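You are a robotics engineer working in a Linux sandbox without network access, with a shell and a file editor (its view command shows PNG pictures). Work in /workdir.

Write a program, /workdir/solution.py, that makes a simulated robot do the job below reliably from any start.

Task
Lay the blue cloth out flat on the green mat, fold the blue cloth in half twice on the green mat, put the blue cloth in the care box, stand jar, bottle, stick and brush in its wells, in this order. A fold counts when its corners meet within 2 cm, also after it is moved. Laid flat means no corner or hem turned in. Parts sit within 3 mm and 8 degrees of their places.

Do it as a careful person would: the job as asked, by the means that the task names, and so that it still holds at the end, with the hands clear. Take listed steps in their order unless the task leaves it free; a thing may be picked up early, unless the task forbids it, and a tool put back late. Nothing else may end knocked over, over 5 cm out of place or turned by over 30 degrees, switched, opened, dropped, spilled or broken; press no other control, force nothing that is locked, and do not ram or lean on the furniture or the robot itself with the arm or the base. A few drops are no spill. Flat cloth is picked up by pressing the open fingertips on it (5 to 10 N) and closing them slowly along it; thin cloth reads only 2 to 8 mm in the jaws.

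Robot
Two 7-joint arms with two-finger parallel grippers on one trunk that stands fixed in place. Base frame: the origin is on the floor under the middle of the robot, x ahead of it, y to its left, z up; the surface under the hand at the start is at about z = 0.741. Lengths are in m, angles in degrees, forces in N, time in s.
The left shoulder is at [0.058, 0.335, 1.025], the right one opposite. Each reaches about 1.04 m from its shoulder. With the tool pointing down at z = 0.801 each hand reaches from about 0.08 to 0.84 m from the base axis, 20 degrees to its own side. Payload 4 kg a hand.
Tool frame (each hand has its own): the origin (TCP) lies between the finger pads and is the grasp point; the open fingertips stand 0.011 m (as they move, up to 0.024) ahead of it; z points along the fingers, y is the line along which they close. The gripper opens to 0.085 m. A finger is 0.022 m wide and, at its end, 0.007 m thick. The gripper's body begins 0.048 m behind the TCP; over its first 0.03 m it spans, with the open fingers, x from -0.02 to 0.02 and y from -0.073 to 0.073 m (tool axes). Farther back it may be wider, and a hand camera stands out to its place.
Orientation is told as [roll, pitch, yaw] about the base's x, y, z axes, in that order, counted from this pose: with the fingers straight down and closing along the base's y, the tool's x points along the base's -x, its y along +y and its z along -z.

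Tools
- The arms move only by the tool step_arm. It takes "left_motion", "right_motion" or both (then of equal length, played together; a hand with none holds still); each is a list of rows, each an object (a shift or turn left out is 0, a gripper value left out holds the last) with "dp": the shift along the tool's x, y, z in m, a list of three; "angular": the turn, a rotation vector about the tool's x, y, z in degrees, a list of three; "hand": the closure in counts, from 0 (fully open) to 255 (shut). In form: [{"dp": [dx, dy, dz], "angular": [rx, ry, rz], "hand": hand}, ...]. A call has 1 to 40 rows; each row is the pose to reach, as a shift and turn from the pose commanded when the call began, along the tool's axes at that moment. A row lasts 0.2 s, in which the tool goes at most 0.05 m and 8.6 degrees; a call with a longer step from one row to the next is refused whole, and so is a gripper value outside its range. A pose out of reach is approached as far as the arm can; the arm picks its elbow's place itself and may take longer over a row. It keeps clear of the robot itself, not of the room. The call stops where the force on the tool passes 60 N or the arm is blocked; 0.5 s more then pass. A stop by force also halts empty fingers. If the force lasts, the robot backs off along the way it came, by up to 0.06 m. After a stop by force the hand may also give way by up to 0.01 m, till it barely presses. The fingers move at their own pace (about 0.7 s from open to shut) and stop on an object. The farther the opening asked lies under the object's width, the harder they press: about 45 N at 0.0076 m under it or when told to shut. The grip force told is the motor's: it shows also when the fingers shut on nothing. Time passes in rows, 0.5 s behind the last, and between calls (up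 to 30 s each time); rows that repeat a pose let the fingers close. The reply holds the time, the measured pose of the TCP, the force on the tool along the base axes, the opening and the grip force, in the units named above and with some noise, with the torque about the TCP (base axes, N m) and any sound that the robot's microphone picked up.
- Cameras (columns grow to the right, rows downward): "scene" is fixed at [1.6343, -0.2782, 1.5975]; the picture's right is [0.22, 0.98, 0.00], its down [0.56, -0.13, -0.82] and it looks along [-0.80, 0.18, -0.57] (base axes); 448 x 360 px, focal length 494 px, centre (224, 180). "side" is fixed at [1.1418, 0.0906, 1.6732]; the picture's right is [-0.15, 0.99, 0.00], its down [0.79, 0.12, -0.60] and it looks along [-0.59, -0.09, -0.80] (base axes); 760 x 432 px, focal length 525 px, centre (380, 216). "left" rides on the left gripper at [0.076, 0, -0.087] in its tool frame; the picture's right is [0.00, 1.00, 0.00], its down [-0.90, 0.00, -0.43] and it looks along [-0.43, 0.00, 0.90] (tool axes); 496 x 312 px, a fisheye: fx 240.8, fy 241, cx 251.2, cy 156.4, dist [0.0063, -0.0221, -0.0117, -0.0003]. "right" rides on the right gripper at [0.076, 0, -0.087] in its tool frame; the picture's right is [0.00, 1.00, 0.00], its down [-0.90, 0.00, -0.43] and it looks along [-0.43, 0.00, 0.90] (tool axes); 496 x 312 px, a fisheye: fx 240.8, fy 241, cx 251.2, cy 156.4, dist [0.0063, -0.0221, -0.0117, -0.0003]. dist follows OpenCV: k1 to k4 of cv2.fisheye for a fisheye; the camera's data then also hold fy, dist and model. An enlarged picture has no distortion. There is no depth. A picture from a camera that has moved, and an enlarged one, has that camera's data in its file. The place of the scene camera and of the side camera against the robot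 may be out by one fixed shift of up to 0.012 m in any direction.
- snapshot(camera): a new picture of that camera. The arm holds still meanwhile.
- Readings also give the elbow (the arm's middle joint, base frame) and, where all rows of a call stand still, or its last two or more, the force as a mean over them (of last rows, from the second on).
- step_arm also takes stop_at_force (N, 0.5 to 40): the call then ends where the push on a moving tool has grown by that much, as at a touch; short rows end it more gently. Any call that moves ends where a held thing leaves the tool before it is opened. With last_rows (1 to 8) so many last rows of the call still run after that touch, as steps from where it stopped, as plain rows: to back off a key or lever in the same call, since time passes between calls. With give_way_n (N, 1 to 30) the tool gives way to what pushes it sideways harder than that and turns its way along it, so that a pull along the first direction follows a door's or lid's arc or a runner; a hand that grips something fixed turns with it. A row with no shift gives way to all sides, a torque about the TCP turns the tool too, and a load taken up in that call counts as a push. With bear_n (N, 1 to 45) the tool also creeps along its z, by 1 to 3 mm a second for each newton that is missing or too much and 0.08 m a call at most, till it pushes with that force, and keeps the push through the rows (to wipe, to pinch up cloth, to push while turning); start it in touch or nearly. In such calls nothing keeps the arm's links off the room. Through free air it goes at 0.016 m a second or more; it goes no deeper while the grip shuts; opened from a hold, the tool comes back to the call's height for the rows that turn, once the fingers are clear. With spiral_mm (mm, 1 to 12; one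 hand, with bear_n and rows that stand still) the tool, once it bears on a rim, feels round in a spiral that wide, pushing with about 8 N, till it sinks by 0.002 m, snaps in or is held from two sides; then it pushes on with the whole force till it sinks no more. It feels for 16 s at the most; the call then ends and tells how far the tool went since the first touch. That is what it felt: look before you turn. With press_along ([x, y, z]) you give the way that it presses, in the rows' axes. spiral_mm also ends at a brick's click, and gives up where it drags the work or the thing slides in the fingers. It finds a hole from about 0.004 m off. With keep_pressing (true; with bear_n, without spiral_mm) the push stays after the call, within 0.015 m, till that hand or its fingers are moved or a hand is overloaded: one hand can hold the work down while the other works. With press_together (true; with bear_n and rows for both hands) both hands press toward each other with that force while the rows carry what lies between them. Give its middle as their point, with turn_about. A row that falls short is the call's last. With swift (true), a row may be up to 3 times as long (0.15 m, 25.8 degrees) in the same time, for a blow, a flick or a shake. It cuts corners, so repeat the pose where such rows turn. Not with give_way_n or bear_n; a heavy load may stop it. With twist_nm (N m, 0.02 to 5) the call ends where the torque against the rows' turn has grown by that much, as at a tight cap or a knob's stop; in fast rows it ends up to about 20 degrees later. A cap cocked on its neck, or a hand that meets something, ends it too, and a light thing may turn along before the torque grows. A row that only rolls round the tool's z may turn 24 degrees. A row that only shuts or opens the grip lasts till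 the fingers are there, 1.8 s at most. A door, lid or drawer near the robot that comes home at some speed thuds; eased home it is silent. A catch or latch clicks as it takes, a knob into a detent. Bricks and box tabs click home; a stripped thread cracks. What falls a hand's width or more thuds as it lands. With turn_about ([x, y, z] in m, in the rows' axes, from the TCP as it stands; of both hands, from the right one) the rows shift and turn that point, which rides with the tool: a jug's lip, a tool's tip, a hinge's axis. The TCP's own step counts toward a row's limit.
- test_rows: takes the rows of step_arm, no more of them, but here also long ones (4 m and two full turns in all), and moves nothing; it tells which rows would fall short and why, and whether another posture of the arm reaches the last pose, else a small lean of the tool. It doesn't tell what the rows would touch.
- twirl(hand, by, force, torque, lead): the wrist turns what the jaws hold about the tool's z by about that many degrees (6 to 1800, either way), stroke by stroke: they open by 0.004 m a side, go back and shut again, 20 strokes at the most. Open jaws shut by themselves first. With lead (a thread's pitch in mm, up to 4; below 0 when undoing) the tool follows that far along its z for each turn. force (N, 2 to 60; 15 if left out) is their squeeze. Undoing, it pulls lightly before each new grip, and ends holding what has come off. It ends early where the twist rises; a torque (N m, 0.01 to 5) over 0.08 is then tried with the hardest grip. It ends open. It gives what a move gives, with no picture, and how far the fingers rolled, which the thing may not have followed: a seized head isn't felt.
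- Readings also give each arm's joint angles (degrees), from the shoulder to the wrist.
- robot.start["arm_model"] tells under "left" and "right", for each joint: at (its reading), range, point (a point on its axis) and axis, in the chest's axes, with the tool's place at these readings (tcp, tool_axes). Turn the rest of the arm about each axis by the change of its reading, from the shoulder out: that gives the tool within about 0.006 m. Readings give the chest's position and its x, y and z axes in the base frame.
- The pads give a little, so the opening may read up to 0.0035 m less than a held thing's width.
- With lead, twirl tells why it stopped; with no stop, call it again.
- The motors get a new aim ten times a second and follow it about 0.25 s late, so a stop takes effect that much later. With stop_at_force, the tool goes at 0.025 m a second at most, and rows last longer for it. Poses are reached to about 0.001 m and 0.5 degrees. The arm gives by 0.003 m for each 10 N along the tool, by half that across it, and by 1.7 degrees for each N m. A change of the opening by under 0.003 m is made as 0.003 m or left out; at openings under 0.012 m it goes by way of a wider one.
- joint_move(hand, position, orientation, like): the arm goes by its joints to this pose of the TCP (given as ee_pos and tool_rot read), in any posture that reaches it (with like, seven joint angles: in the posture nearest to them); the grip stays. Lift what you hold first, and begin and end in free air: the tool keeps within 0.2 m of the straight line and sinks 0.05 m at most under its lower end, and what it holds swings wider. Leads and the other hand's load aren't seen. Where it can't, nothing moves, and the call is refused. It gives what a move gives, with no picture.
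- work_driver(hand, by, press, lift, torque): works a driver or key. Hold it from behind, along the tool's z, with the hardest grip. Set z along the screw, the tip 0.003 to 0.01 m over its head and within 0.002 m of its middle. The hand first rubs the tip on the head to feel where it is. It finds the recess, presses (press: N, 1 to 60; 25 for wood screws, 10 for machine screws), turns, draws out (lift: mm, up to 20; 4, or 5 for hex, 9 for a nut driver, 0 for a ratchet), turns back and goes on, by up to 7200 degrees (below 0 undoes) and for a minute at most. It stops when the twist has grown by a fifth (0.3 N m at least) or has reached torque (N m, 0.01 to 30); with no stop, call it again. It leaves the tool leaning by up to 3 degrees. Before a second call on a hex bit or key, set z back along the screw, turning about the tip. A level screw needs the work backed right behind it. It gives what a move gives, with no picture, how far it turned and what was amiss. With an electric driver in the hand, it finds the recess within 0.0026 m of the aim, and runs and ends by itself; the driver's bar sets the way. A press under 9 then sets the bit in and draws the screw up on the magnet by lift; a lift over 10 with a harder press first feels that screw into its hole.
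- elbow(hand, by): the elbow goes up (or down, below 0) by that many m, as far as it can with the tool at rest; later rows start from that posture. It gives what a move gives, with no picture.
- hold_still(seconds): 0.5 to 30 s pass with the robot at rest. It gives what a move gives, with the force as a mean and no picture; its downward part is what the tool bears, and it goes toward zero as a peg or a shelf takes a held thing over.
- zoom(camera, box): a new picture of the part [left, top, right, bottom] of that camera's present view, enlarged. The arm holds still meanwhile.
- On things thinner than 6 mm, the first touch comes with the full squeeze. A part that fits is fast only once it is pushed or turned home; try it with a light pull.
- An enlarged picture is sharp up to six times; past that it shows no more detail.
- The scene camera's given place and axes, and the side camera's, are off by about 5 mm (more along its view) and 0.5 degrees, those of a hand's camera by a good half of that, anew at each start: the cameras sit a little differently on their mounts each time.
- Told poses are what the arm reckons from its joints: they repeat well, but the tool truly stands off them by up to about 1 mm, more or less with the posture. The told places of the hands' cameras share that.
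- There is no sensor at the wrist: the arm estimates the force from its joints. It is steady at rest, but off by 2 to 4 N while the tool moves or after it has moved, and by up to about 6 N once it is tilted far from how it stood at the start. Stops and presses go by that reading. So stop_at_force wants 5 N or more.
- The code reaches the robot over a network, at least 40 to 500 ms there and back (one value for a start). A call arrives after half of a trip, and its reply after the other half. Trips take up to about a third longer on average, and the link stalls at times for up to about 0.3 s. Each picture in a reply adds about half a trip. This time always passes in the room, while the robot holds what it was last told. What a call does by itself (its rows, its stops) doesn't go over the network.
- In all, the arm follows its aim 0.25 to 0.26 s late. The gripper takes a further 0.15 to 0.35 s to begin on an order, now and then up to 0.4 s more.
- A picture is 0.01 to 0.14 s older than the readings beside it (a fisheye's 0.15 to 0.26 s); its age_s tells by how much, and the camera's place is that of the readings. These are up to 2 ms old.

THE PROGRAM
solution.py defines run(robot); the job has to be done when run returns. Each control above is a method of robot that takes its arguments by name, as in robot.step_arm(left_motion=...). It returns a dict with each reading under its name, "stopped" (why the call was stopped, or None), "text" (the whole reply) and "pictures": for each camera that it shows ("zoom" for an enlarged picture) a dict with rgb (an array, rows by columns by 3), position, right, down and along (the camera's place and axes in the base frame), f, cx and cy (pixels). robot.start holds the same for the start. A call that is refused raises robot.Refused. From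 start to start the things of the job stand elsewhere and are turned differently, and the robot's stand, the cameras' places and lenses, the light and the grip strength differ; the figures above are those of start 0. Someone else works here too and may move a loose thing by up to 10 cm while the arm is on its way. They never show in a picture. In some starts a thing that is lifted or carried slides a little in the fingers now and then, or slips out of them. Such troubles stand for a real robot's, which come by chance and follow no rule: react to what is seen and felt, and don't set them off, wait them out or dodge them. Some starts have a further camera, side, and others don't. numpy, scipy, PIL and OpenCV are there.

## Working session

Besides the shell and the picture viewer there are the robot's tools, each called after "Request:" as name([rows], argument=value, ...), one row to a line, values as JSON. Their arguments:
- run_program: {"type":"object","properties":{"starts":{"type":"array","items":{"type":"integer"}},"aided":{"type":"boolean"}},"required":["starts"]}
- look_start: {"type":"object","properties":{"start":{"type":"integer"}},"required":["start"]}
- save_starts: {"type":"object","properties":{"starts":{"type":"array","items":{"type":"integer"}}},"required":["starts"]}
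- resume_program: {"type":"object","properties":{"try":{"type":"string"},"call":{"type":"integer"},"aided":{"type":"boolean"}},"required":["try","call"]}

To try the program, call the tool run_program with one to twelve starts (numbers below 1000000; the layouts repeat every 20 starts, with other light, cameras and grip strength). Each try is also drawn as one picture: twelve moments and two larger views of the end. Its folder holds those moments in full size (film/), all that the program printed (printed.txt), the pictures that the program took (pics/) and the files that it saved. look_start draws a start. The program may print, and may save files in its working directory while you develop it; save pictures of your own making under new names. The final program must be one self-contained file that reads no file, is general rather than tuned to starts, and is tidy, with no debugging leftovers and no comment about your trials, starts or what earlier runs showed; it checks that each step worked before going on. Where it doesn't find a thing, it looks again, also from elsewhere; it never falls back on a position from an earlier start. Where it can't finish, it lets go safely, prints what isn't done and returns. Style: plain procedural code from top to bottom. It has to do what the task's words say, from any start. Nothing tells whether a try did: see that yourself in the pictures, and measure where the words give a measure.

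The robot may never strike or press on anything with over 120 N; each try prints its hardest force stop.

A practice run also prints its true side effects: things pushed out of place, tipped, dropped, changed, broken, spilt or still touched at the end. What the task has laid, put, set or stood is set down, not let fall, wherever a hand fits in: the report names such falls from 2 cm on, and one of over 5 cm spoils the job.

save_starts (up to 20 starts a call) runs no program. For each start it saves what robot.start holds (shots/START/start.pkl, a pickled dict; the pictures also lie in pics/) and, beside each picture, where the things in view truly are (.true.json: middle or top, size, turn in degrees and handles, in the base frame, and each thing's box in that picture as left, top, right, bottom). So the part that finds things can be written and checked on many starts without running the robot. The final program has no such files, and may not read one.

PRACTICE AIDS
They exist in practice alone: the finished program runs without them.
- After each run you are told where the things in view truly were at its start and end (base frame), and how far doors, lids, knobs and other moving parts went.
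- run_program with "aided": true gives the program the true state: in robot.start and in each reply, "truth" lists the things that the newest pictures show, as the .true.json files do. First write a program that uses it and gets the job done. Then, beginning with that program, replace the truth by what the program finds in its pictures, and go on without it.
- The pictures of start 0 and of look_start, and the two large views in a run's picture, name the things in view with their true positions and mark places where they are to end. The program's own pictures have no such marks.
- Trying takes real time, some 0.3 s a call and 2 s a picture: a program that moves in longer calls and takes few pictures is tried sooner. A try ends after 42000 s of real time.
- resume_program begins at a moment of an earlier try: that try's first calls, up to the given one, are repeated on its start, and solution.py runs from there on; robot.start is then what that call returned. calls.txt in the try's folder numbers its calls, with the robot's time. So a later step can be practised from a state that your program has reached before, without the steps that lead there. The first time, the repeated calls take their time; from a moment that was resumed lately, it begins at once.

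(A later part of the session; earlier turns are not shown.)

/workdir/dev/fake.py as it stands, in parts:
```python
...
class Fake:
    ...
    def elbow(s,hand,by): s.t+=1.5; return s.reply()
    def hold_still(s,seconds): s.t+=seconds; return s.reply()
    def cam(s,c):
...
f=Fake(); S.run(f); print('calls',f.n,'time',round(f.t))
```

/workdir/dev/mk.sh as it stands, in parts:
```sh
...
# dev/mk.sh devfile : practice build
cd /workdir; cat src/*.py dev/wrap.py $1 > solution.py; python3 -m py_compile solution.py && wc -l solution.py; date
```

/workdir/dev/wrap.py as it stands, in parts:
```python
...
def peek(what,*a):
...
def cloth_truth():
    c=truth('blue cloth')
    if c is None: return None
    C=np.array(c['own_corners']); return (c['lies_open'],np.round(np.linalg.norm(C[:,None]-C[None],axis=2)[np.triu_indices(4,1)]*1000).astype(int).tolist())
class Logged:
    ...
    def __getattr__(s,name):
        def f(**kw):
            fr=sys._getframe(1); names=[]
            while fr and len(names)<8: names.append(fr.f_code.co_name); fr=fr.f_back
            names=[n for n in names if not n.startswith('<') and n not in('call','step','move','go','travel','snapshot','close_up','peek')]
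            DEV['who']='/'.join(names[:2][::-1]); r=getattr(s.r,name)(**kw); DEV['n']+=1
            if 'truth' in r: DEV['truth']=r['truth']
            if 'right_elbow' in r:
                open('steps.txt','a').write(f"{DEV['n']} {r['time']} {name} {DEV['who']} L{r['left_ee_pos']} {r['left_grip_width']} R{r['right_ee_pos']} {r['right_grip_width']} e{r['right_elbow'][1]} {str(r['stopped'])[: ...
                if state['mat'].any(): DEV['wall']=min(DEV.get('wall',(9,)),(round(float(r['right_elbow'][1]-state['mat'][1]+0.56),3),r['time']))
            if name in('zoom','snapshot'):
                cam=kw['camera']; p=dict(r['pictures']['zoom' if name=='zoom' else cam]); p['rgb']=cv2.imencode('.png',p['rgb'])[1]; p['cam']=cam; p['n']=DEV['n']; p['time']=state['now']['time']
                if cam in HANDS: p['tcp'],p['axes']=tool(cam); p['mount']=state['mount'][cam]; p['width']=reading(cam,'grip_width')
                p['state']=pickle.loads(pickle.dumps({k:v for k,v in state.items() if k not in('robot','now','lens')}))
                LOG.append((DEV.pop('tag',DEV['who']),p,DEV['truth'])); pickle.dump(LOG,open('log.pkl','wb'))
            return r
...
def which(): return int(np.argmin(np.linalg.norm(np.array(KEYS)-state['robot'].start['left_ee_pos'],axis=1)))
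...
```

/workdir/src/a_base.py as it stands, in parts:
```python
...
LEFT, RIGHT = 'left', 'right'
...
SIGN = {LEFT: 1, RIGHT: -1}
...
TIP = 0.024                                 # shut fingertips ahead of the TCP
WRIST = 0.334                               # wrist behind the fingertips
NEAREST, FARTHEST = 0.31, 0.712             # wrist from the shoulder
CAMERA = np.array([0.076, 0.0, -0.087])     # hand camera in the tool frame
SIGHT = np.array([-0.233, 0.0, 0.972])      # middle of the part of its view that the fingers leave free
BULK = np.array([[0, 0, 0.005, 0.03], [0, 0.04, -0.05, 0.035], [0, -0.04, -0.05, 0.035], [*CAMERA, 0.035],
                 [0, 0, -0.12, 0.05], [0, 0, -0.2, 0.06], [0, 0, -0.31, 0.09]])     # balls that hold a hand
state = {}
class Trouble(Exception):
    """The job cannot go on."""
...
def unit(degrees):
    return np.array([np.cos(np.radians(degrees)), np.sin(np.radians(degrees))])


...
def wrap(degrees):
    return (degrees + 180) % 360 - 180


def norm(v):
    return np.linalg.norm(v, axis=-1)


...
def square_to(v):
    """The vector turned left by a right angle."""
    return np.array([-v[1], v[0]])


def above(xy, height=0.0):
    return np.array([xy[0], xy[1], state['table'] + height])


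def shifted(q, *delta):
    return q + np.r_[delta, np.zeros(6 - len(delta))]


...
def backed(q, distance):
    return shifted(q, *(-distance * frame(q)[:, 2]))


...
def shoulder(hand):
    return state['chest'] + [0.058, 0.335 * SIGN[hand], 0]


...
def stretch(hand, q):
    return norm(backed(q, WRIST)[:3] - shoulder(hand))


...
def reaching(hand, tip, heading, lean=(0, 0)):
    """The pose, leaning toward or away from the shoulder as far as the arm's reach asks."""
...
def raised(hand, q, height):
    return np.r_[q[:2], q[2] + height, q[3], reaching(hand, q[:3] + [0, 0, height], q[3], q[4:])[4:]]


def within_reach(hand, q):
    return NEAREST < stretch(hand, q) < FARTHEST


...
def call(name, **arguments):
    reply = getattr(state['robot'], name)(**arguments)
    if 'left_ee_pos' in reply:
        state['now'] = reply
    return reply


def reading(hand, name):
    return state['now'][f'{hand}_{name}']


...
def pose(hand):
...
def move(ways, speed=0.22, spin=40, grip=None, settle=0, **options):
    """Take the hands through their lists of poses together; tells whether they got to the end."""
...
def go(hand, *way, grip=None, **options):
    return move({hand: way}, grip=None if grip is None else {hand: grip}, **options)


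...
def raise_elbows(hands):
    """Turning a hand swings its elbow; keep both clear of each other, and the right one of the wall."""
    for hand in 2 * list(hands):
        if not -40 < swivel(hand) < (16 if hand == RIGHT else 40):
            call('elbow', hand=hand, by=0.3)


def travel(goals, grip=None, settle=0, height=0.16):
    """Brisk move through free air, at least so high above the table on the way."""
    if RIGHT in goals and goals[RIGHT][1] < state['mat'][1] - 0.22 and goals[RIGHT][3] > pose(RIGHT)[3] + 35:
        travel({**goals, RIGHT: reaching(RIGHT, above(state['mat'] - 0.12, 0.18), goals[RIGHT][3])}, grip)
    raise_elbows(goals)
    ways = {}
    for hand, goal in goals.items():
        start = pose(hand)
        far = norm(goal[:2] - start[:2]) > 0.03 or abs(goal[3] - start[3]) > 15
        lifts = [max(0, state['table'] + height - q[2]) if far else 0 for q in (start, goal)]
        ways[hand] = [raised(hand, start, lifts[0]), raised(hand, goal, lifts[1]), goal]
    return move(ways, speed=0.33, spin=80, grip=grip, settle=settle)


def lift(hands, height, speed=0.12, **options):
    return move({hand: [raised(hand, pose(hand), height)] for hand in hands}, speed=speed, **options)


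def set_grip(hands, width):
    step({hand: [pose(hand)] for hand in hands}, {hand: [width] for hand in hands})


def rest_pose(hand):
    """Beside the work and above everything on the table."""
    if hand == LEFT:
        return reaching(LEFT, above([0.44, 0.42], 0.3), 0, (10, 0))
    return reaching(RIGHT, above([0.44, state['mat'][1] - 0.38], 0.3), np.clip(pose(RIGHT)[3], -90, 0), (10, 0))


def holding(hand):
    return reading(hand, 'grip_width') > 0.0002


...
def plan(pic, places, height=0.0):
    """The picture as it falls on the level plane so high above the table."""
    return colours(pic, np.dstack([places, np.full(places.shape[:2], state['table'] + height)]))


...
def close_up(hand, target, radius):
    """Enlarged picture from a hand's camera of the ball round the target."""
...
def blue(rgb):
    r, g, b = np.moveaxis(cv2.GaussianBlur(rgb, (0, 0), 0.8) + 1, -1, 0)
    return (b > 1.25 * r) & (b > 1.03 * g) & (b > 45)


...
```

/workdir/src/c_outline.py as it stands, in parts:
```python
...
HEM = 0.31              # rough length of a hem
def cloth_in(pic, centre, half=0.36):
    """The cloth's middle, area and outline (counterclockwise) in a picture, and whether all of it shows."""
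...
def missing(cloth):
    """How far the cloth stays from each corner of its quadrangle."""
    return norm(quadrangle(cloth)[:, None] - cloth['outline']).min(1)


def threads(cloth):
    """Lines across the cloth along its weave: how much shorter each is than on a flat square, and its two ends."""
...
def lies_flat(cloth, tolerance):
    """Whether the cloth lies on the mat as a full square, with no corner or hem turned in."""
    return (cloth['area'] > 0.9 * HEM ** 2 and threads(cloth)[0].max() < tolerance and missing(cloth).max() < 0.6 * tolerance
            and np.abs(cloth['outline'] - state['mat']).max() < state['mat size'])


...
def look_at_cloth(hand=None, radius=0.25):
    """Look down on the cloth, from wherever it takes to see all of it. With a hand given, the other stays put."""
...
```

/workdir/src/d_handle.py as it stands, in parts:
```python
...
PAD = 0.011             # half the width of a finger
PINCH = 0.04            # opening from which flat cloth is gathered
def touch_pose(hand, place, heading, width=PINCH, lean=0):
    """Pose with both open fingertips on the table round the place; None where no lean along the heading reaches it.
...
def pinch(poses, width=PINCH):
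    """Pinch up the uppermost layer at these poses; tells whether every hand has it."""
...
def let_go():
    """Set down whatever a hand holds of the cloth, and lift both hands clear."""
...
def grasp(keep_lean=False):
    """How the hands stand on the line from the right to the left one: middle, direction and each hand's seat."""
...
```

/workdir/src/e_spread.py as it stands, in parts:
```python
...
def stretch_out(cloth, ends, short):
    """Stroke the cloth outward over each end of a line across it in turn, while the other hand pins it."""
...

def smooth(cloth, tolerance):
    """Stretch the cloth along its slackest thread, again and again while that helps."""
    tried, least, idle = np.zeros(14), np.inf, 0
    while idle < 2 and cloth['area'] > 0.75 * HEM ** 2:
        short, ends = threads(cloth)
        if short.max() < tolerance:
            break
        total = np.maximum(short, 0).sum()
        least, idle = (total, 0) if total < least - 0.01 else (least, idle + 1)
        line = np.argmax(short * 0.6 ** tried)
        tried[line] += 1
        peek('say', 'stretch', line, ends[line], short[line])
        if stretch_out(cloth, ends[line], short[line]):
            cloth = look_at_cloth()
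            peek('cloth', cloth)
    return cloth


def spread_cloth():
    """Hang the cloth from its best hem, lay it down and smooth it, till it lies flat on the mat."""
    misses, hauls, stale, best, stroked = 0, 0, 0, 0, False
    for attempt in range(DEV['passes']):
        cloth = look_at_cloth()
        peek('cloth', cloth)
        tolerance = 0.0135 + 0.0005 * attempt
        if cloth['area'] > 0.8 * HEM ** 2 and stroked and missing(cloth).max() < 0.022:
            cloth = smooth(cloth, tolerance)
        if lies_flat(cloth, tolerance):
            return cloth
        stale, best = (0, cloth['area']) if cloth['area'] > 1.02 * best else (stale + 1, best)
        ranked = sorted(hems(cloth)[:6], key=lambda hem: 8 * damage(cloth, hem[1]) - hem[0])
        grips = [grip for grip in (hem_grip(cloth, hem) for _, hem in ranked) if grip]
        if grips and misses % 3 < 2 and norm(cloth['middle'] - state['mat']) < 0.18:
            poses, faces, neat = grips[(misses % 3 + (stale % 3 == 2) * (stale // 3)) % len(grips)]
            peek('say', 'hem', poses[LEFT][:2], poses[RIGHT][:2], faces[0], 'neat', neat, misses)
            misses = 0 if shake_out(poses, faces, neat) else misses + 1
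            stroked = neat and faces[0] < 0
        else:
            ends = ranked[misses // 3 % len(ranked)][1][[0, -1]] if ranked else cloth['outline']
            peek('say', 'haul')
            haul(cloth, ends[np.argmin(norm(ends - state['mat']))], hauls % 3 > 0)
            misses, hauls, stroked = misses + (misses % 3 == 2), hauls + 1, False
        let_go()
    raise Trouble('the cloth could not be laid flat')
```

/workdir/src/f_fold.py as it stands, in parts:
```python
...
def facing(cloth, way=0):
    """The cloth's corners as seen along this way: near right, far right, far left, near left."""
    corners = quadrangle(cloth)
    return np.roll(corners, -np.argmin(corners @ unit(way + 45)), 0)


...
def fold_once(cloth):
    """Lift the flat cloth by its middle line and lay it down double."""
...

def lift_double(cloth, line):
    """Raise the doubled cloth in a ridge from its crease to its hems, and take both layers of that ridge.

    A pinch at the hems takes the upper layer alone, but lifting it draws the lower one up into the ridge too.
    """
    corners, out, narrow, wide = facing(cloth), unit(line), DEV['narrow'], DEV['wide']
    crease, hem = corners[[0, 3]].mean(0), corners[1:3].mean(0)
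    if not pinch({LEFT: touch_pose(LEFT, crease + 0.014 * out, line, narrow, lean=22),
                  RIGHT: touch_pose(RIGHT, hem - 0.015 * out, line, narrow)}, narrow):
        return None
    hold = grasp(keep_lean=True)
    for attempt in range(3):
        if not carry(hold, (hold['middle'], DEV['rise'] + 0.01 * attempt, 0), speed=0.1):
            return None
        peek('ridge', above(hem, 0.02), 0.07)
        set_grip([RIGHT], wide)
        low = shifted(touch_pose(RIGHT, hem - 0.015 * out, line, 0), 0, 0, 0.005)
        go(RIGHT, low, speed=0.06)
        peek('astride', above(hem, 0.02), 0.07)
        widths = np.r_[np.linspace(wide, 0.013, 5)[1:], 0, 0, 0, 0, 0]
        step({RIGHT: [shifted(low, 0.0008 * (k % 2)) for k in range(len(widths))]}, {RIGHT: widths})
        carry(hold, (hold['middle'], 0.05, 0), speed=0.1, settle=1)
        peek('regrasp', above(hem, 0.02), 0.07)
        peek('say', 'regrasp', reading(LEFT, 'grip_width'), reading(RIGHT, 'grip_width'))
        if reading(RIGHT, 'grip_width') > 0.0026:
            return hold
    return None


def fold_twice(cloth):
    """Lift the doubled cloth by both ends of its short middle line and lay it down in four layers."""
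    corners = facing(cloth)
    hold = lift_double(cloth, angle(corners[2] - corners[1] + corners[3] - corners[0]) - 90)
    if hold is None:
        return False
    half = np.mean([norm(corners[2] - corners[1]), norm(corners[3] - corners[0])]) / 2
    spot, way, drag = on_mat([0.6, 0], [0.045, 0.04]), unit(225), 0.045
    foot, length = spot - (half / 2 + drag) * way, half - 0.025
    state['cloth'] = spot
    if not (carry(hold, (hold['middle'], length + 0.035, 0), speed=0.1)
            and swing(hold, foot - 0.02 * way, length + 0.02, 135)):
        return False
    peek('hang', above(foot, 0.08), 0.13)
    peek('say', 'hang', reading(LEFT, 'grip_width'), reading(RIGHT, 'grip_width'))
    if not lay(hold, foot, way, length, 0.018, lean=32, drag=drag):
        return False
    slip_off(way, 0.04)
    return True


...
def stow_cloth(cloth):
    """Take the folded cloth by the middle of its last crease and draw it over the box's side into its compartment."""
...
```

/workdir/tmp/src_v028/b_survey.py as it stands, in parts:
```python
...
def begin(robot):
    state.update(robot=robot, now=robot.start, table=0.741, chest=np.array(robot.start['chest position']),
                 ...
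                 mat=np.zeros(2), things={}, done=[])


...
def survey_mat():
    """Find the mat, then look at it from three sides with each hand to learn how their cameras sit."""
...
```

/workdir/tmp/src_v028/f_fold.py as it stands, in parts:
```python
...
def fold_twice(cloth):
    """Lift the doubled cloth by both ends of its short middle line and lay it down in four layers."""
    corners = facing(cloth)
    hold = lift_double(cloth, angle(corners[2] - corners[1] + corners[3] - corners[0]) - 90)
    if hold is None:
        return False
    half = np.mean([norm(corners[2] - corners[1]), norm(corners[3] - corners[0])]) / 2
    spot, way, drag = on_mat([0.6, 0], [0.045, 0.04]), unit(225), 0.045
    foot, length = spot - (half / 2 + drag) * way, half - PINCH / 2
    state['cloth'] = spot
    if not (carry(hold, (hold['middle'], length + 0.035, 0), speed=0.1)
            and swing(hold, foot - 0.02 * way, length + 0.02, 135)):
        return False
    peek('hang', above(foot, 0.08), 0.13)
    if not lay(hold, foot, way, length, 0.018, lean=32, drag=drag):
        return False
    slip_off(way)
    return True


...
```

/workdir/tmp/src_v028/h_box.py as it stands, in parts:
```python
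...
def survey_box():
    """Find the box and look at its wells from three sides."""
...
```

```bash
cd /workdir; cp -r src tmp/src_v029; python3 - <<'E'
import re
def sub(path, old, new):
    s=open(path).read(); assert s.count(old)==1,(path,old[:60],s.count(old)); open(path,'w').write(s.replace(old,new))
def between(path,a,b,new):
    s=open(path).read(); i=s.index(a); j=s.index(b,i) if b else len(s); open(path,'w').write(s[:i]+new+s[j:])
A='src/a_base.py'
sub(A,"NEAREST, FARTHEST = 0.31, 0.712             # wrist from the shoulder\n","NEAREST, FARTHEST = 0.31, 0.712             # wrist from the shoulder\nUPPER_ARM, FOREARM = 0.42, 0.314\nEASY = [0, 25, 0, 85, 0, 80, 0]             # joint angles far from all their ends\n")
sub(A,'''    return NEAREST < stretch(hand, q) < FARTHEST
''','''    """Whether the arm reaches the pose with its elbow well ahead of the shoulder."""
    wrist = backed(q, WRIST)[:3] - shoulder(hand)
    far = norm(wrist)
    return NEAREST < far < FARTHEST and np.radians(10) < np.arccos(wrist[2] / far) - np.arccos(
        (UPPER_ARM ** 2 + far ** 2 - FOREARM ** 2) / (2 * UPPER_ARM * far))
''')
between(A,'def travel(','def lift(','''def unwind(hand):
    """Bring an arm that is stuck to its rest pose by way of its joints."""
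    lift([hand], 0.08)
    tcp = backed(rest_pose(hand), TIP)[:3]
    peek('say', 'unwind', hand, reading(hand, 'joint angles'))
    try:
        call('joint_move', hand=hand, position=tcp.tolist(), orientation=[0, 0, 180], like=EASY)
    except state['robot'].Refused:
        go(hand, raised(hand, shifted(pose(hand), 0, 0.1 * SIGN[hand]), 0.05))


def travel(goals, grip=None, settle=0, height=0.16):
    """Brisk move of empty hands through free air, at least so high above the table on the way."""
    if RIGHT in goals and goals[RIGHT][1] < state['mat'][1] - 0.22 and goals[RIGHT][3] > pose(RIGHT)[3] + 35:
        travel({**goals, RIGHT: reaching(RIGHT, above(state['mat'] - 0.12, 0.18), goals[RIGHT][3])}, grip)
    for attempt in range(2):
        for hand in goals:
            if attempt or abs(reading(hand, 'joint angles')[0]) > 130:
                unwind(hand)
        raise_elbows(goals)
        ways = {}
        for hand, goal in goals.items():
            start = pose(hand)
            far = norm(goal[:2] - start[:2]) > 0.03 or abs(goal[3] - start[3]) > 15
            lifts = [max(0, state['table'] + height - q[2]) if far else 0 for q in (start, goal)]
            ways[hand] = [raised(hand, start, lifts[0]), raised(hand, goal, lifts[1]), goal]
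        if move(ways, speed=0.33, spin=80, grip=grip, settle=settle):
            return True
    return False


''')
between(A,"    if hand == LEFT:\n        return reaching(LEFT, above([0.44","def holding",'''    if hand == LEFT:
        return reaching(LEFT, above([0.48, 0.42], 0.26), 0)
    return reaching(RIGHT, above([0.48, state['mat'][1] - 0.38], 0.26), np.clip(pose(RIGHT)[3], -90, 0))


''')
C='src/c_outline.py'
sub(C,"""cloth['area'] > 0.9 * HEM ** 2 and threads(cloth)[0].max() < tolerance and missing(cloth).max() < 0.6 * tolerance""","""cloth['area'] > 0.96 * HEM ** 2 and threads(cloth)[0].max() < tolerance and missing(cloth).max() < 0.011""")
Ep='src/e_spread.py'
between(Ep,'def smooth(','def spread_cloth','''def smooth(cloth, tolerance):
    """Stretch the nearly flat cloth along its slackest thread, a second time if need be."""
    for _ in range(2):
        short, ends = threads(cloth)
        if short.max() < tolerance or cloth['area'] < 0.85 * HEM ** 2 or missing(cloth).max() > 0.02:
            break
        peek('say', 'stretch', np.argmax(short), short.max())
        if not stretch_out(cloth, ends[np.argmax(short)], short.max()):
            break
        cloth = look_at_cloth()
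        peek('cloth', cloth)
    return cloth


''')
sub(Ep,"""        tolerance = 0.0135 + 0.0005 * attempt
        if cloth['area'] > 0.8 * HEM ** 2 and stroked and missing(cloth).max() < 0.022:
""","""        tolerance = min(0.019 + 0.001 * attempt, 0.026)
        if stroked:
""")
sub(Ep,"if grips and misses % 3 < 2 and norm(cloth['middle'] - state['mat']) < 0.18:","if grips and misses % 3 < 2 and (hauls or norm(cloth['middle'] - state['mat']) < 0.18) and norm(cloth['middle'] - state['mat']) < 0.22:")
F='src/f_fold.py'
between(F,'def lift_double(','def fold_twice','''def hem_below(hem, out, asides):
    """Where the right hand sees the cloth end on the table, on lines so far beside this point of a hem.

    None if it sees bare mat up to its fingers.
    """
    offsets = np.linspace(-0.035, 0.035, 71)
    strip = hem + offsets[:, None, None] * out + np.array(asides)[:, None] * square_to(out)
    DEV['tag'] = 'under'
    rows = blue(plan(close_up(RIGHT, above(hem), 0.06), strip)).mean(1) > 0.7
    return hem + offsets[rows].max() * out if rows.sum() > 3 else None


def lift_lower_hem(hem, line):
    """Get the right hand a hold on the lower of the two hems; tells whether it has it.

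    A pinch takes the upper layer alone. Drawn back, that bares a strip of the lower one for the next pinch.
    """
    out, overlap = unit(line), 0.022
    for _ in range(4):
        if pinch({RIGHT: touch_pose(RIGHT, hem + (PAD - overlap) * out, line)}):
            start = pose(RIGHT)
            go(RIGHT, raised(RIGHT, start, 0.03), speed=0.1, settle=2)
            seen = hem_below(hem, out, [-0.006, 0, 0.006])
            peek('say', 'under', overlap, seen is None or (seen - hem) @ out, reading(RIGHT, 'grip_width'))
            if seen is None and holding(RIGHT):
                return go(RIGHT, start, speed=0.1)
            back = shifted(start, *(-DEV['back'] * out))
            go(RIGHT, back, shifted(back, 0, 0, -0.008), speed=0.06)
        set_grip([RIGHT], PINCH)
        go(RIGHT, raised(RIGHT, pose(RIGHT), 0.045), reaching(RIGHT, above(hem - 0.015 * out, 0.06), line), speed=0.1, settle=2)
        peek('bared', above(hem), 0.1)
        seen = hem_below(hem, out, [-0.027, -0.022, 0.022, 0.027])
        if seen is None:
            break
        peek('say', 'hem moved', (seen - hem) @ out)
        hem, overlap = seen, DEV['overlap']
    return False


def lift_double(cloth, line):
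    """Take the doubled cloth by the middle of its lower hem and of its crease; gives the hold, or None."""
    corners = facing(cloth)
    travel({LEFT: rest_pose(LEFT)})
    if not lift_lower_hem(corners[1:3].mean(0), line):
        return None
    for inset in (0.018, 0.014, 0.022):
        peek('crease', above(corners.mean(0)), 0.18)
        if pinch({LEFT: touch_pose(LEFT, corners[[0, 3]].mean(0) + inset * unit(line), line, lean=23)}):
            return grasp(keep_lean=True) if holding(RIGHT) else None
    return None


''')
sub(F,"foot, length = spot - (half / 2 + drag) * way, half - 0.025","foot, length = spot - (half / 2 + drag) * way, half - PINCH / 2")
W='dev/wrap.py'
sub(W,"""e{r['right_elbow'][1]} ""","""e{r['right_elbow'][1]} j{[round(x) for x in r['left_joint angles'][:3]+r['right_joint angles'][:3]]} """)
E
cat > dev/u9.py <<'E'
def guarded(f,*a):
    try: return f(*a)
    except Exception as e:
        import traceback; print(f.__name__,state['now']['time'],traceback.format_exc()[-250:] if not isinstance(e,Trouble) else e); return None
def cloth_part(out):
    state['cloth']=cloth_in(state['robot'].start['pictures']['scene'],state['mat'],0.6)['middle']
    c=spread_cloth(); out.append((state['now']['time'],cloth_truth()))
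    ok=fold_once(c); let_go(); c=look_at_cloth(None,0.21); peek('cloth',c); out.append((ok,cloth_truth()[1]))
    if not ok: return
    ok=fold_twice(c); let_go(); c=look_at_cloth(None,0.15); peek('cloth',c); out.append((ok,cloth_truth()[1])); peek('quarter',above(state['cloth']),0.13)
    if not ok: return
    survey_box()
    ok=stow_cloth(c); let_go(); c=look_at_cloth(None,0.16); peek('cloth',c); out.append((ok,cloth_truth()[1]))
    return ok
class Timed(Logged):
    def __getattr__(s,name):
        if state['now']['time']>DEV['limit'] and DEV.get('who','').count('spread'): raise Trouble('time')
        return Logged.__getattr__(s,name)
def run(robot):
    begin(Timed(robot)); k=which(); DEV.update(limit=250,passes=7,back=(0.028,0.038)[k%2],overlap=(0.008,0.011)[k//2%2]); out=[]
    survey_mat()
    ok=guarded(cloth_part,out); print(out, DEV['wall'])
    guarded(unwind,LEFT); guarded(unwind,RIGHT); print(pose(LEFT).round(2),reading(RIGHT,'joint angles'))
E
sed -i "s/    def hold_still(s,seconds)/    def joint_move(s,hand,position,orientation,like): s.p[hand]=np.array(position); s.R[hand]=Rot.from_euler('xyz',orientation,degrees=True).as_matrix()@D; s.head[hand]=0; return s.reply()\n    def hold_still(s,seconds)/" dev/fake.py
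bash dev/mk.sh dev/u9.py; for k in 1 2 6; do rm -f tmp/notes.txt; python3 dev/fake.py $k 2>&1 | tail -8 | cut -c1-250; done; tail -12 tmp/notes.txt | cut -c1-150
```

```text
1644 solution.py
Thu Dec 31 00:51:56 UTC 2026
[(112.9, (0.26, [101, 245, 123, 154, 70, 202])), (True, [101, 245, 123, 154, 70, 202]), (True, [101, 245, 123, 154, 70, 202]), (True, [101, 245, 123, 154, 70, 202])] (0.159, 195.5)
[0.48 0.42 1.   0.   0.   0.  ] [0, 0, 0, 0, 0, 0, np.float64(-8.669464799745786)]
calls 98 time 202
[(106.2, (0.28, [93, 268, 134, 182, 80, 218])), (True, [93, 268, 134, 182, 80, 218]), (True, [93, 268, 134, 182, 80, 218]), (True, [93, 268, 134, 182, 80, 218])] (0.234, 190.4)
[0.48 0.42 1.   0.   0.   0.  ] [0, 0, 0, 0, 0, 0, np.float64(10.961811903656262)]
calls 96 time 197
[(105.7, (0.27, [101, 282, 106, 184, 59, 221])), (True, [101, 282, 106, 184, 59, 221]), (True, [101, 282, 106, 184, 59, 221]), (True, [101, 282, 106, 184, 59, 221])] (0.234, 189.9)
[0.48 0.42 1.   0.   0.   0.  ] [0, 0, 0, 0, 0, 0, np.float64(10.943300663948339)]
calls 95 time 196
114.1 pinch ('l', 0.003, 30.0) ('r', 0.003, 30.0)
126.5 cloth (0.27, [101, 282, 106, 184, 59, 221]) sides [315, 156, 315, 157] gaps [3, 3, 3, 3] slack 164
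135.1 pinch ('r', 0.003, 30.0)
136.7 under 0.022 True 0.003
146.5 pinch ('l', 0.003, 30.0)
152.1 hang 0.003 0.003
160.9 cloth (0.27, [101, 282, 106, 184, 59, 221]) sides [161, 161, 161, 161] gaps [2, 2, 3, 3] slack 154
172.1 refined 12 [-0.0006, -0.0, 0.0, -0.0003, 0.0012, 0.0, 0.0, 0.0] 0.1233 [-0.135, -0.275, -0.135, -0.3334, -0.135, -0.3833, -0.135, -0.4279]
183.7 stow 0.003 False
193.1 cloth (0.27, [101, 282, 106, 184, 59, 221]) sides [159, 159, 159, 159] gaps [3, 3, 3, 3] slack 155
194.7 unwind left [0, 0, 0, 0, 0, 0, np.float64(3.401288247495497)]
196.3 unwind right [0, 0, 0, 0, 0, 0, np.float64(-7.999999999999991)]
```

Request:
run_program(starts=[32,33,34,35,36,37,38,39,27,23,26,29], aided=true)

```text
start 32: the program ran to its end; ended at 310 s after 140 calls; force stops 0; side effects: none; picture: runs/030_start32/film.png
truly, at the start (base frame, m): blue cloth middle [0.713, 0.323, 0.759], its own corners [[0.598, 0.373, 0.741], [0.691, 0.337, 0.74], [0.861, 0.322, 0.741], [0.672, 0.295, 0.741]], 27% lying open; green mat top [0.61, 0.0, 0.741], turned -90.0 degrees; care box top [0.615, -0.345, 0.746], turned -90.0 degrees; polish jar middle [0.488, 0.265, 0.763], turned -58.0 degrees; dip bottle middle [0.478, 0.441, 0.777], turned 162.0 degrees; rouge stick middle [0.429, 0.347, 0.769], turned -129.0 degrees; dusting brush middle [0.505, 0.332, 0.777], turned -176.0 degrees
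truly, at the end (base frame, m): blue cloth middle [0.611, -0.342, 0.75], its own corners [[0.693, -0.263, 0.748], [0.674, -0.287, 0.756], [0.68, -0.263, 0.747], [0.683, -0.26, 0.747]], 27% lying open; green mat top [0.61, 0.0, 0.741], turned -90.0 degrees; care box top [0.615, -0.345, 0.746], turned -90.0 degrees; polish jar middle [0.488, 0.265, 0.763], turned -58.0 degrees; dip bottle middle [0.478, 0.441, 0.777], turned 162.0 degrees; rouge stick middle [0.429, 0.347, 0.769], turned -129.0 degrees; dusting brush middle [0.505, 0.332, 0.777], turned -176.0 degrees; walnut care box middle [0.58, -0.345, 0.755], turned -90.0 degrees
  ! 140.2 smooth/stretch_out stopped in row 4 (right hand): the held thing left the tool; the comma 
[(151.6, (0.98, [305, 444, 317, 305, 433, 312])), (True, [15, 321, 319, 307, 305, 4]), (True, [34, 28, 17, 11, 22, 19]), (True, [32, 13, 10, 26, 30, 4])] (0.205, 259.6)
[ 0.48  0.42  1.    0.1  -0.2  -0.1 ] [-5.7, 16.9, 1.5, 90.5, -0.4, 72.7, 7.2]

start 33: the program ran to its end; ended at 347 s after 153 calls; force stops 0; side effects: none; picture: runs/030_start33/film.png
truly, at the start (base frame, m): blue cloth middle [0.749, 0.252, 0.758], its own corners [[0.657, 0.335, 0.748], [0.724, 0.258, 0.74], [0.906, 0.21, 0.741], [0.673, 0.228, 0.744]], 30% lying open; green mat top [0.61, 0.0, 0.741], turned -90.0 degrees; care box top [0.615, -0.345, 0.746], turned -90.0 degrees; polish jar middle [0.689, 0.389, 0.763], turned -101.0 degrees; dip bottle middle [0.574, 0.256, 0.777], turned 81.0 degrees; rouge stick middle [0.492, 0.294, 0.769], turned -165.0 degrees; dusting brush middle [0.452, 0.439, 0.777], turned 69.0 degrees; walnut care box middle [0.58, -0.345, 0.755], turned -90.0 degrees
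truly, at the end (base frame, m): blue cloth middle [0.62, -0.345, 0.749], its own corners [[0.703, -0.269, 0.747], [0.703, -0.298, 0.751], [0.695, -0.274, 0.747], [0.693, -0.267, 0.747]], 27% lying open; green mat top [0.61, 0.0, 0.741], turned -90.0 degrees; care box top [0.615, -0.345, 0.746], turned -90.0 degrees; polish jar middle [0.689, 0.389, 0.763], turned -101.0 degrees; dip bottle middle [0.574, 0.256, 0.777], turned 81.0 degrees; rouge stick middle [0.492, 0.294, 0.769], turned -165.0 degrees; dusting brush middle [0.452, 0.439, 0.777], turned 69.0 degrees; walnut care box middle [0.58, -0.345, 0.755], turned -90.0 degrees
  ! 53.5 knead/bear stopped in row 3 (left hand): the held thing left the tool; the comman 
[(186.3, (0.98, [304, 442, 313, 305, 431, 312])), (True, [12, 321, 318, 309, 306, 5]), (True, [19, 30, 12, 16, 19, 24]), (True, [29, 9, 10, 26, 33, 7])] (0.187, 306.2)
[ 0.48  0.42  1.   -0.1  -0.   -0.1 ] [-6.4, 16.8, 1.2, 90.7, -0.7, 72.3, 7.9]

start 34: the program ran to its end; ended at 262 s after 129 calls; force stops 0; side effects: none; picture: runs/030_start34/film.png
truly, at the start (base frame, m): blue cloth middle [0.784, 0.129, 0.759], its own corners [[0.684, 0.187, 0.741], [0.757, 0.134, 0.741], [0.944, 0.111, 0.741], [0.74, 0.118, 0.755]], 24% lying open; green mat top [0.66, -0.1, 0.741], turned -90.0 degrees; care box top [0.665, -0.445, 0.746], turned -90.0 degrees; polish jar middle [0.49, 0.242, 0.763], turned -56.0 degrees; dip bottle middle [0.589, 0.166, 0.777], turned 71.0 degrees; rouge stick middle [0.728, 0.282, 0.769], turned 176.0 degrees; dusting brush middle [0.498, 0.157, 0.777], turned 17.0 degrees; walnut care box middle [0.63, -0.445, 0.755], turned -90.0 degrees
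truly, at the end (base frame, m): blue cloth middle [0.664, -0.441, 0.749], its own corners [[0.75, -0.368, 0.748], [0.721, -0.368, 0.752], [0.741, -0.377, 0.747], [0.743, -0.368, 0.748]], 26% lying open; green mat top [0.66, -0.1, 0.741], turned -90.0 degrees; care box top [0.665, -0.445, 0.746], turned -90.0 degrees; polish jar middle [0.49, 0.242, 0.763], turned -56.0 degrees; dip bottle middle [0.589, 0.166, 0.777], turned 71.0 degrees; rouge stick middle [0.728, 0.282, 0.769], turned 176.0 degrees; dusting brush middle [0.498, 0.157, 0.777], turned 17.0 degrees; walnut care box middle [0.63, -0.445, 0.755], turned -90.0 degrees
[(124.0, (0.97, [303, 441, 316, 304, 432, 311])), (True, [12, 319, 318, 308, 307, 4]), (True, [31, 20, 7, 25, 25, 14]), (True, [29, 13, 7, 22, 22, 9])] (0.227, 224.6)
[0.48 0.42 1.   0.   0.   0.  ] [-20.3, 19.7, -0.3, 86.2, -0.2, 73.8, 19.9]

start 35: the program ran to its end; ended at 271 s after 106 calls; force stops 0; side effects: none; picture: runs/030_start35/film.png
truly, at the start (base frame, m): blue cloth middle [0.669, 0.289, 0.757], its own corners [[0.546, 0.298, 0.741], [0.644, 0.286, 0.741], [0.816, 0.35, 0.741], [0.64, 0.222, 0.741]], 27% lying open; green mat top [0.51, 0.0, 0.741], turned -90.0 degrees; care box top [0.515, -0.345, 0.746], turned -90.0 degrees; polish jar middle [0.366, 0.422, 0.763], turned 30.0 degrees; dip bottle middle [0.473, 0.307, 0.777], turned -124.0 degrees; rouge stick middle [0.308, 0.346, 0.769], turned -153.0 degrees; dusting brush middle [0.321, 0.244, 0.777], turned -41.0 degrees; walnut care box middle [0.48, -0.345, 0.755], turned -90.0 degrees
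truly, at the end (base frame, m): blue cloth middle [0.53, 0.003, 0.744], its own corners [[0.373, 0.16, 0.742], [0.684, 0.159, 0.742], [0.687, -0.156, 0.742], [0.373, -0.146, 0.742]], 97% lying open; green mat top [0.51, 0.0, 0.741], turned -90.0 degrees; care box top [0.515, -0.345, 0.746], turned -90.0 degrees; polish jar middle [0.366, 0.422, 0.763], turned 30.0 degrees; dip bottle middle [0.473, 0.307, 0.777], turned -124.0 degrees; rouge stick middle [0.308, 0.346, 0.769], turned -153.0 degrees; dusting brush middle [0.321, 0.244, 0.777], turned -41.0 degrees
  ! 142.0 smooth/stretch_out stopped in row 3 (right hand): the held thing left the tool; the comma 
  ! 149.2 stretch_out/lift stopped in row 4 (left hand): the held thing left the tool; the comman 
  ! 172.4 smooth/stretch_out stopped in row 3 (right hand): the held thing left the tool; the comma 
  ! 179.8 stretch_out/lift stopped in row 4 (left hand): the held thing left the tool; the comman 
cloth_part 271.1 time
[] (0.173, 187.0)
unwind 271.1 time
unwind 271.1 time
[ 0.48  0.42  1.    0.4   0.1  -0.1 ] [35.1, 18.8, 0.1, 73.1, -0.1, 74.9, 0.8]

start 36: the program ran to its end; ended at 353 s after 168 calls; force stops 0; side effects: none; picture: runs/030_start36/film.png
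truly, at the start (base frame, m): blue cloth middle [0.63, 0.254, 0.762], its own corners [[0.535, 0.315, 0.741], [0.631, 0.268, 0.741], [0.769, 0.227, 0.741], [0.576, 0.26, 0.768]], 21% lying open; green mat top [0.51, -0.05, 0.741], turned -90.0 degrees; care box top [0.515, -0.395, 0.746], turned -90.0 degrees; polish jar middle [0.454, 0.294, 0.763], turned -1.0 degrees; dip bottle middle [0.498, 0.218, 0.777], turned 175.0 degrees; rouge stick middle [0.495, 0.349, 0.769], turned 155.0 degrees; dusting brush middle [0.365, 0.316, 0.777], turned 23.0 degrees; walnut care box middle [0.48, -0.395, 0.755], turned -90.0 degrees
truly, at the end (base frame, m): blue cloth middle [0.517, -0.379, 0.752], its own corners [[0.569, -0.294, 0.782], [0.597, -0.33, 0.75], [0.605, -0.339, 0.75], [0.577, -0.296, 0.747]], 27% lying open; green mat top [0.51, -0.05, 0.741], turned -90.0 degrees; care box top [0.515, -0.395, 0.746], turned -90.0 degrees; polish jar middle [0.454, 0.294, 0.763], turned -1.0 degrees; dip bottle middle [0.498, 0.218, 0.777], turned 175.0 degrees; rouge stick middle [0.495, 0.349, 0.769], turned 155.0 degrees; dusting brush middle [0.365, 0.316, 0.777], turned 23.0 degrees; walnut care box middle [0.48, -0.395, 0.755], turned -90.0 degrees
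  ! 172.5 smooth/stretch_out stopped in row 3 (right hand): the held thing left the tool; the comma 
[(183.1, (0.98, [312, 435, 316, 309, 443, 304])), (True, [7, 316, 317, 311, 312, 2]), (True, [61, 79, 40, 18, 25, 42]), (True, [56, 66, 36, 12, 40, 51])] (0.181, 342.4)
[0.48 0.42 1.   0.   0.2  0.2 ] [-12.1, 18.2, 1.9, 88.7, -0.5, 73.1, 14.1]

start 37: the program ran to its end; ended at 256 s after 126 calls; force stops 0; side effects: none; picture: runs/030_start37/film.png
truly, at the start (base frame, m): blue cloth middle [0.613, 0.265, 0.759], its own corners [[0.501, 0.291, 0.741], [0.598, 0.26, 0.741], [0.76, 0.239, 0.741], [0.581, 0.205, 0.742]], 25% lying open; green mat top [0.51, 0.0, 0.741], turned -90.0 degrees; care box top [0.515, -0.345, 0.746], turned -90.0 degrees; polish jar middle [0.437, 0.299, 0.763], turned 124.0 degrees; dip bottle middle [0.368, 0.442, 0.777], turned 24.0 degrees; rouge stick middle [0.33, 0.316, 0.769], turned -4.0 degrees; dusting brush middle [0.459, 0.394, 0.777], turned 49.0 degrees; walnut care box middle [0.48, -0.345, 0.755], turned -90.0 degrees
truly, at the end (base frame, m): blue cloth middle [0.523, -0.347, 0.75], its own corners [[0.608, -0.27, 0.747], [0.546, -0.283, 0.755], [0.615, -0.312, 0.76], [0.601, -0.269, 0.747]], 26% lying open; green mat top [0.51, 0.0, 0.741], turned -90.0 degrees; care box top [0.515, -0.345, 0.746], turned -90.0 degrees; polish jar middle [0.437, 0.299, 0.763], turned 124.0 degrees; dip bottle middle [0.368, 0.442, 0.777], turned 24.0 degrees; rouge stick middle [0.33, 0.316, 0.769], turned -4.0 degrees; dusting brush middle [0.459, 0.394, 0.777], turned 49.0 degrees; walnut care box middle [0.48, -0.345, 0.755], turned -90.0 degrees
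[(113.2, (0.99, [314, 448, 318, 311, 441, 314])), (True, [8, 320, 319, 312, 311, 2]), (True, [86, 46, 9, 109, 77, 47]), (True, [64, 45, 7, 75, 57, 47])] (0.171, 221.0)
[ 0.48  0.42  1.    0.1  -0.1   0.1 ] [-5.9, 17.0, 1.6, 90.6, -0.5, 72.4, 7.3]

start 38: the program ran to its end; ended at 306 s after 158 calls; force stops 0; side effects: none; picture: runs/030_start38/film.png
truly, at the start (base frame, m): blue cloth middle [0.674, 0.253, 0.756], its own corners [[0.553, 0.274, 0.741], [0.65, 0.244, 0.741], [0.796, 0.306, 0.741], [0.668, 0.153, 0.741]], 27% lying open; green mat top [0.56, -0.1, 0.741], turned -90.0 degrees; care box top [0.565, -0.445, 0.746], turned -90.0 degrees; polish jar middle [0.523, 0.321, 0.763], turned 146.0 degrees; dip bottle middle [0.53, 0.16, 0.777], turned 143.0 degrees; rouge stick middle [0.449, 0.273, 0.769], turned 174.0 degrees; dusting brush middle [0.38, 0.194, 0.777], turned -115.0 degrees; walnut care box middle [0.53, -0.445, 0.755], turned -90.0 degrees
truly, at the end (base frame, m): blue cloth middle [0.566, -0.44, 0.749], its own corners [[0.649, -0.366, 0.747], [0.628, -0.369, 0.751], [0.64, -0.37, 0.747], [0.64, -0.365, 0.748]], 27% lying open; green mat top [0.56, -0.1, 0.741], turned -90.0 degrees; care box top [0.565, -0.445, 0.746], turned -90.0 degrees; polish jar middle [0.523, 0.321, 0.763], turned 146.0 degrees; dip bottle middle [0.53, 0.16, 0.777], turned 143.0 degrees; rouge stick middle [0.449, 0.273, 0.769], turned 174.0 degrees; dusting brush middle [0.38, 0.194, 0.777], turned -115.0 degrees; walnut care box middle [0.53, -0.445, 0.755], turned -90.0 degrees
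[(171.3, (0.98, [303, 447, 315, 312, 432, 312])), (True, [10, 322, 318, 313, 309, 6]), (True, [23, 34, 12, 14, 12, 22]), (True, [22, 10, 9, 13, 13, 5])] (0.223, 269.9)
[ 0.48  0.42  1.   -0.1  -0.   -0.1 ] [-20.1, 19.9, -0.2, 85.8, 0.0, 74.2, 19.9]

start 39: the program ran to its end; ended at 403 s after 193 calls; force stops 0; side effects: none; picture: runs/030_start39/film.png
truly, at the start (base frame, m): blue cloth middle [0.799, 0.238, 0.756], its own corners [[0.698, 0.295, 0.741], [0.78, 0.246, 0.741], [0.955, 0.207, 0.741], [0.766, 0.155, 0.743]], 25% lying open; green mat top [0.66, 0.0, 0.741], turned -90.0 degrees; care box top [0.665, -0.345, 0.746], turned -90.0 degrees; polish jar middle [0.554, 0.43, 0.763], turned -158.0 degrees; dip bottle middle [0.68, 0.409, 0.777], turned 107.0 degrees; rouge stick middle [0.649, 0.263, 0.769], turned 64.0 degrees; dusting brush middle [0.485, 0.46, 0.777], turned -1.0 degrees; walnut care box middle [0.63, -0.345, 0.755], turned -90.0 degrees
truly, at the end (base frame, m): blue cloth middle [0.665, -0.327, 0.751], its own corners [[0.733, -0.256, 0.753], [0.732, -0.243, 0.773], [0.73, -0.247, 0.782], [0.737, -0.292, 0.763]], 27% lying open; green mat top [0.66, 0.0, 0.741], turned -90.0 degrees; care box top [0.665, -0.345, 0.746], turned -90.0 degrees; polish jar middle [0.554, 0.43, 0.763], turned -158.0 degrees; dip bottle middle [0.68, 0.409, 0.777], turned 107.0 degrees; rouge stick middle [0.649, 0.263, 0.769], turned 64.0 degrees; dusting brush middle [0.485, 0.46, 0.777], turned -1.0 degrees; walnut care box middle [0.63, -0.345, 0.755], turned -90.0 degrees
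  ! 123.6 let_go/lift stopped in row 4 (right hand): the held thing left the tool; the comma 
  ! 148.7 stretch_out/lift stopped in row 4 (left hand): the held thing left the tool; the comman 
  ! 175.0 stretch_out/lift stopped in row 4 (left hand): the held thing left the tool; the comman 
  ! 239.2 smooth/stretch_out stopped in row 3 (right hand): the held thing left the tool; the comma 
[(249.2, (0.93, [294, 399, 305, 298, 424, 267])), (True, [5, 312, 306, 316, 310, 14]), (True, [64, 71, 63, 13, 37, 33]), (True, [24, 31, 38, 10, 50, 49])] (0.186, 365.7)
[0.48 0.42 1.   0.1  0.   0.  ] [-5.9, 16.7, 1.4, 90.3, -0.4, 72.9, 7.1]

start 27: the program ran to its end; ended at 288 s after 132 calls; force stops 0; side effects: none; picture: runs/030_start27/film.png
truly, at the start (base frame, m): blue cloth middle [0.707, 0.236, 0.76], its own corners [[0.593, 0.257, 0.741], [0.676, 0.227, 0.74], [0.841, 0.278, 0.741], [0.679, 0.177, 0.741]], 24% lying open; green mat top [0.61, -0.05, 0.741], turned -90.0 degrees; care box top [0.615, -0.395, 0.746], turned -90.0 degrees; polish jar middle [0.455, 0.283, 0.763], turned -108.0 degrees; dip bottle middle [0.606, 0.359, 0.777], turned -47.0 degrees; rouge stick middle [0.668, 0.375, 0.769], turned -21.0 degrees; dusting brush middle [0.575, 0.298, 0.777], turned 87.0 degrees; walnut care box middle [0.58, -0.395, 0.755], turned -90.0 degrees
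truly, at the end (base frame, m): blue cloth middle [0.616, -0.389, 0.749], its own corners [[0.697, -0.314, 0.749], [0.681, -0.316, 0.752], [0.688, -0.319, 0.747], [0.692, -0.314, 0.748]], 27% lying open; green mat top [0.61, -0.05, 0.741], turned -90.0 degrees; care box top [0.615, -0.395, 0.746], turned -90.0 degrees; polish jar middle [0.455, 0.283, 0.763], turned -108.0 degrees; dip bottle middle [0.606, 0.359, 0.777], turned -47.0 degrees; rouge stick middle [0.668, 0.375, 0.769], turned -21.0 degrees; dusting brush middle [0.575, 0.298, 0.777], turned 87.0 degrees; walnut care box middle [0.58, -0.395, 0.755], turned -90.0 degrees
[(135.0, (0.97, [309, 443, 317, 310, 438, 310])), (True, [9, 320, 318, 311, 309, 5]), (True, [18, 14, 6, 6, 12, 9]), (True, [16, 10, 5, 9, 12, 6])] (0.209, 247.3)
[ 0.48  0.42  1.   -0.2  -0.2   0.  ] [-11.4, 18.1, 2.7, 89.0, -0.8, 72.9, 14.2]

start 23: the program ran to its end; ended at 335 s after 165 calls; force stops 0; side effects: none; picture: runs/030_start23/film.png
truly, at the start (base frame, m): blue cloth middle [0.662, 0.196, 0.76], its own corners [[0.535, 0.237, 0.743], [0.641, 0.211, 0.741], [0.783, 0.225, 0.741], [0.626, 0.105, 0.742]], 28% lying open; green mat top [0.56, -0.05, 0.741], turned -90.0 degrees; care box top [0.565, -0.395, 0.746], turned -90.0 degrees; polish jar middle [0.419, 0.383, 0.763], turned 174.0 degrees; dip bottle middle [0.533, 0.378, 0.777], turned 17.0 degrees; rouge stick middle [0.445, 0.229, 0.769], turned 25.0 degrees; dusting brush middle [0.377, 0.237, 0.777], turned -53.0 degrees; walnut care box middle [0.53, -0.395, 0.755], turned -90.0 degrees
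truly, at the end (base frame, m): blue cloth middle [0.562, -0.397, 0.754], its own corners [[0.623, -0.308, 0.747], [0.643, -0.358, 0.748], [0.603, -0.296, 0.748], [0.65, -0.346, 0.75]], 26% lying open; green mat top [0.56, -0.05, 0.741], turned -90.0 degrees; care box top [0.565, -0.395, 0.746], turned -90.0 degrees; polish jar middle [0.419, 0.383, 0.763], turned 174.0 degrees; dip bottle middle [0.533, 0.378, 0.777], turned 17.0 degrees; rouge stick middle [0.445, 0.229, 0.769], turned 25.0 degrees; dusting brush middle [0.377, 0.237, 0.777], turned -53.0 degrees; walnut care box middle [0.53, -0.395, 0.755], turned -90.0 degrees
  ! 49.6 pinch/lift stopped in row 2 (left hand): the held thing left the tool; the comman 
  ! 282.8 lay/carry stopped in row 12 (left hand): the held thing left the tool; the comma 
[(193.7, (0.98, [314, 446, 315, 312, 437, 307])), (True, [14, 327, 319, 314, 306, 9]), (True, [50, 27, 54, 47, 8, 54]), (True, [54, 23, 47, 74, 14, 69])] (0.187, 324.4)
[0.48 0.42 1.   0.   0.1  0.1 ] [-11.8, 17.9, 2.4, 89.2, -0.7, 72.7, 14.2]

start 26: the program ran to its end; ended at 262 s after 138 calls; force stops 0; side effects: none; picture: runs/030_start26/film.png
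truly, at the start (base frame, m): blue cloth middle [0.674, 0.183, 0.755], its own corners [[0.549, 0.17, 0.743], [0.65, 0.178, 0.741], [0.818, 0.254, 0.741], [0.642, 0.12, 0.741]], 27% lying open; green mat top [0.56, -0.1, 0.741], turned -90.0 degrees; care box top [0.565, -0.445, 0.746], turned -90.0 degrees; polish jar middle [0.378, 0.197, 0.763], turned -167.0 degrees; dip bottle middle [0.388, 0.259, 0.777], turned -66.0 degrees; rouge stick middle [0.548, 0.151, 0.769], turned 75.0 degrees; dusting brush middle [0.593, 0.341, 0.777], turned 109.0 degrees; walnut care box middle [0.53, -0.445, 0.755], turned -90.0 degrees
truly, at the end (base frame, m): blue cloth middle [0.531, -0.098, 0.747], its own corners [[0.615, 0.036, 0.742], [0.618, -0.005, 0.743], [0.617, -0.15, 0.743], [0.595, -0.252, 0.742]], 44% lying open; green mat top [0.56, -0.1, 0.741], turned -90.0 degrees; care box top [0.565, -0.445, 0.746], turned -90.0 degrees; polish jar middle [0.378, 0.197, 0.763], turned -167.0 degrees; dip bottle middle [0.388, 0.259, 0.777], turned -66.0 degrees; rouge stick middle [0.548, 0.151, 0.769], turned 75.0 degrees; dusting brush middle [0.593, 0.341, 0.777], turned 109.0 degrees; walnut care box middle [0.53, -0.445, 0.755], turned -90.0 degrees
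  ! 141.8 stretch_out/lift stopped in row 4 (left hand): the held thing left the tool; the comman 
[(147.4, (0.98, [303, 445, 314, 313, 432, 310])), (True, [9, 323, 317, 314, 308, 7]), (False, [41, 186, 289, 145, 248, 104])] (0.281, 125.8)
[ 0.48  0.42  1.   -0.   -0.   -0.2 ] [-20.3, 20.0, -0.7, 86.2, 0.1, 73.8, 19.9]

start 29: the program ran to its end; ended at 271 s after 129 calls; force stops 0; side effects: none; picture: runs/030_start29/film.png
truly, at the start (base frame, m): blue cloth middle [0.734, 0.141, 0.758], its own corners [[0.625, 0.186, 0.741], [0.713, 0.167, 0.74], [0.871, 0.124, 0.741], [0.707, 0.061, 0.743]], 24% lying open; green mat top [0.61, -0.15, 0.741], turned -90.0 degrees; care box top [0.615, -0.495, 0.746], turned -90.0 degrees; polish jar middle [0.52, 0.123, 0.763], turned -129.0 degrees; dip bottle middle [0.481, 0.259, 0.777], turned 50.0 degrees; rouge stick middle [0.434, 0.146, 0.769], turned 85.0 degrees; dusting brush middle [0.629, 0.244, 0.777], turned 178.0 degrees
truly, at the end (base frame, m): blue cloth middle [0.613, -0.483, 0.749], its own corners [[0.69, -0.398, 0.748], [0.675, -0.417, 0.751], [0.684, -0.418, 0.747], [0.684, -0.398, 0.747]], 26% lying open; green mat top [0.61, -0.15, 0.741], turned -90.0 degrees; care box top [0.615, -0.495, 0.746], turned -90.0 degrees; polish jar middle [0.52, 0.123, 0.763], turned -129.0 degrees; dip bottle middle [0.481, 0.259, 0.777], turned 50.0 degrees; rouge stick middle [0.434, 0.146, 0.769], turned 85.0 degrees; dusting brush middle [0.629, 0.244, 0.777], turned 178.0 degrees; walnut care box middle [0.58, -0.495, 0.755], turned -90.0 degrees
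  ! 119.5 let_go/lift stopped in row 4 (left hand): the held thing left the tool; the comman 
[(124.3, (0.96, [295, 434, 317, 307, 432, 306])), (True, [30, 307, 316, 305, 314, 10]), (True, [29, 22, 8, 27, 21, 19]), (True, [24, 21, 6, 10, 21, 20])] (0.233, 260.2)
[ 0.48  0.42  1.    0.1   0.   -0.2 ] [-24.4, 22.5, 2.0, 82.3, -1.0, 75.2, 26.5]
```

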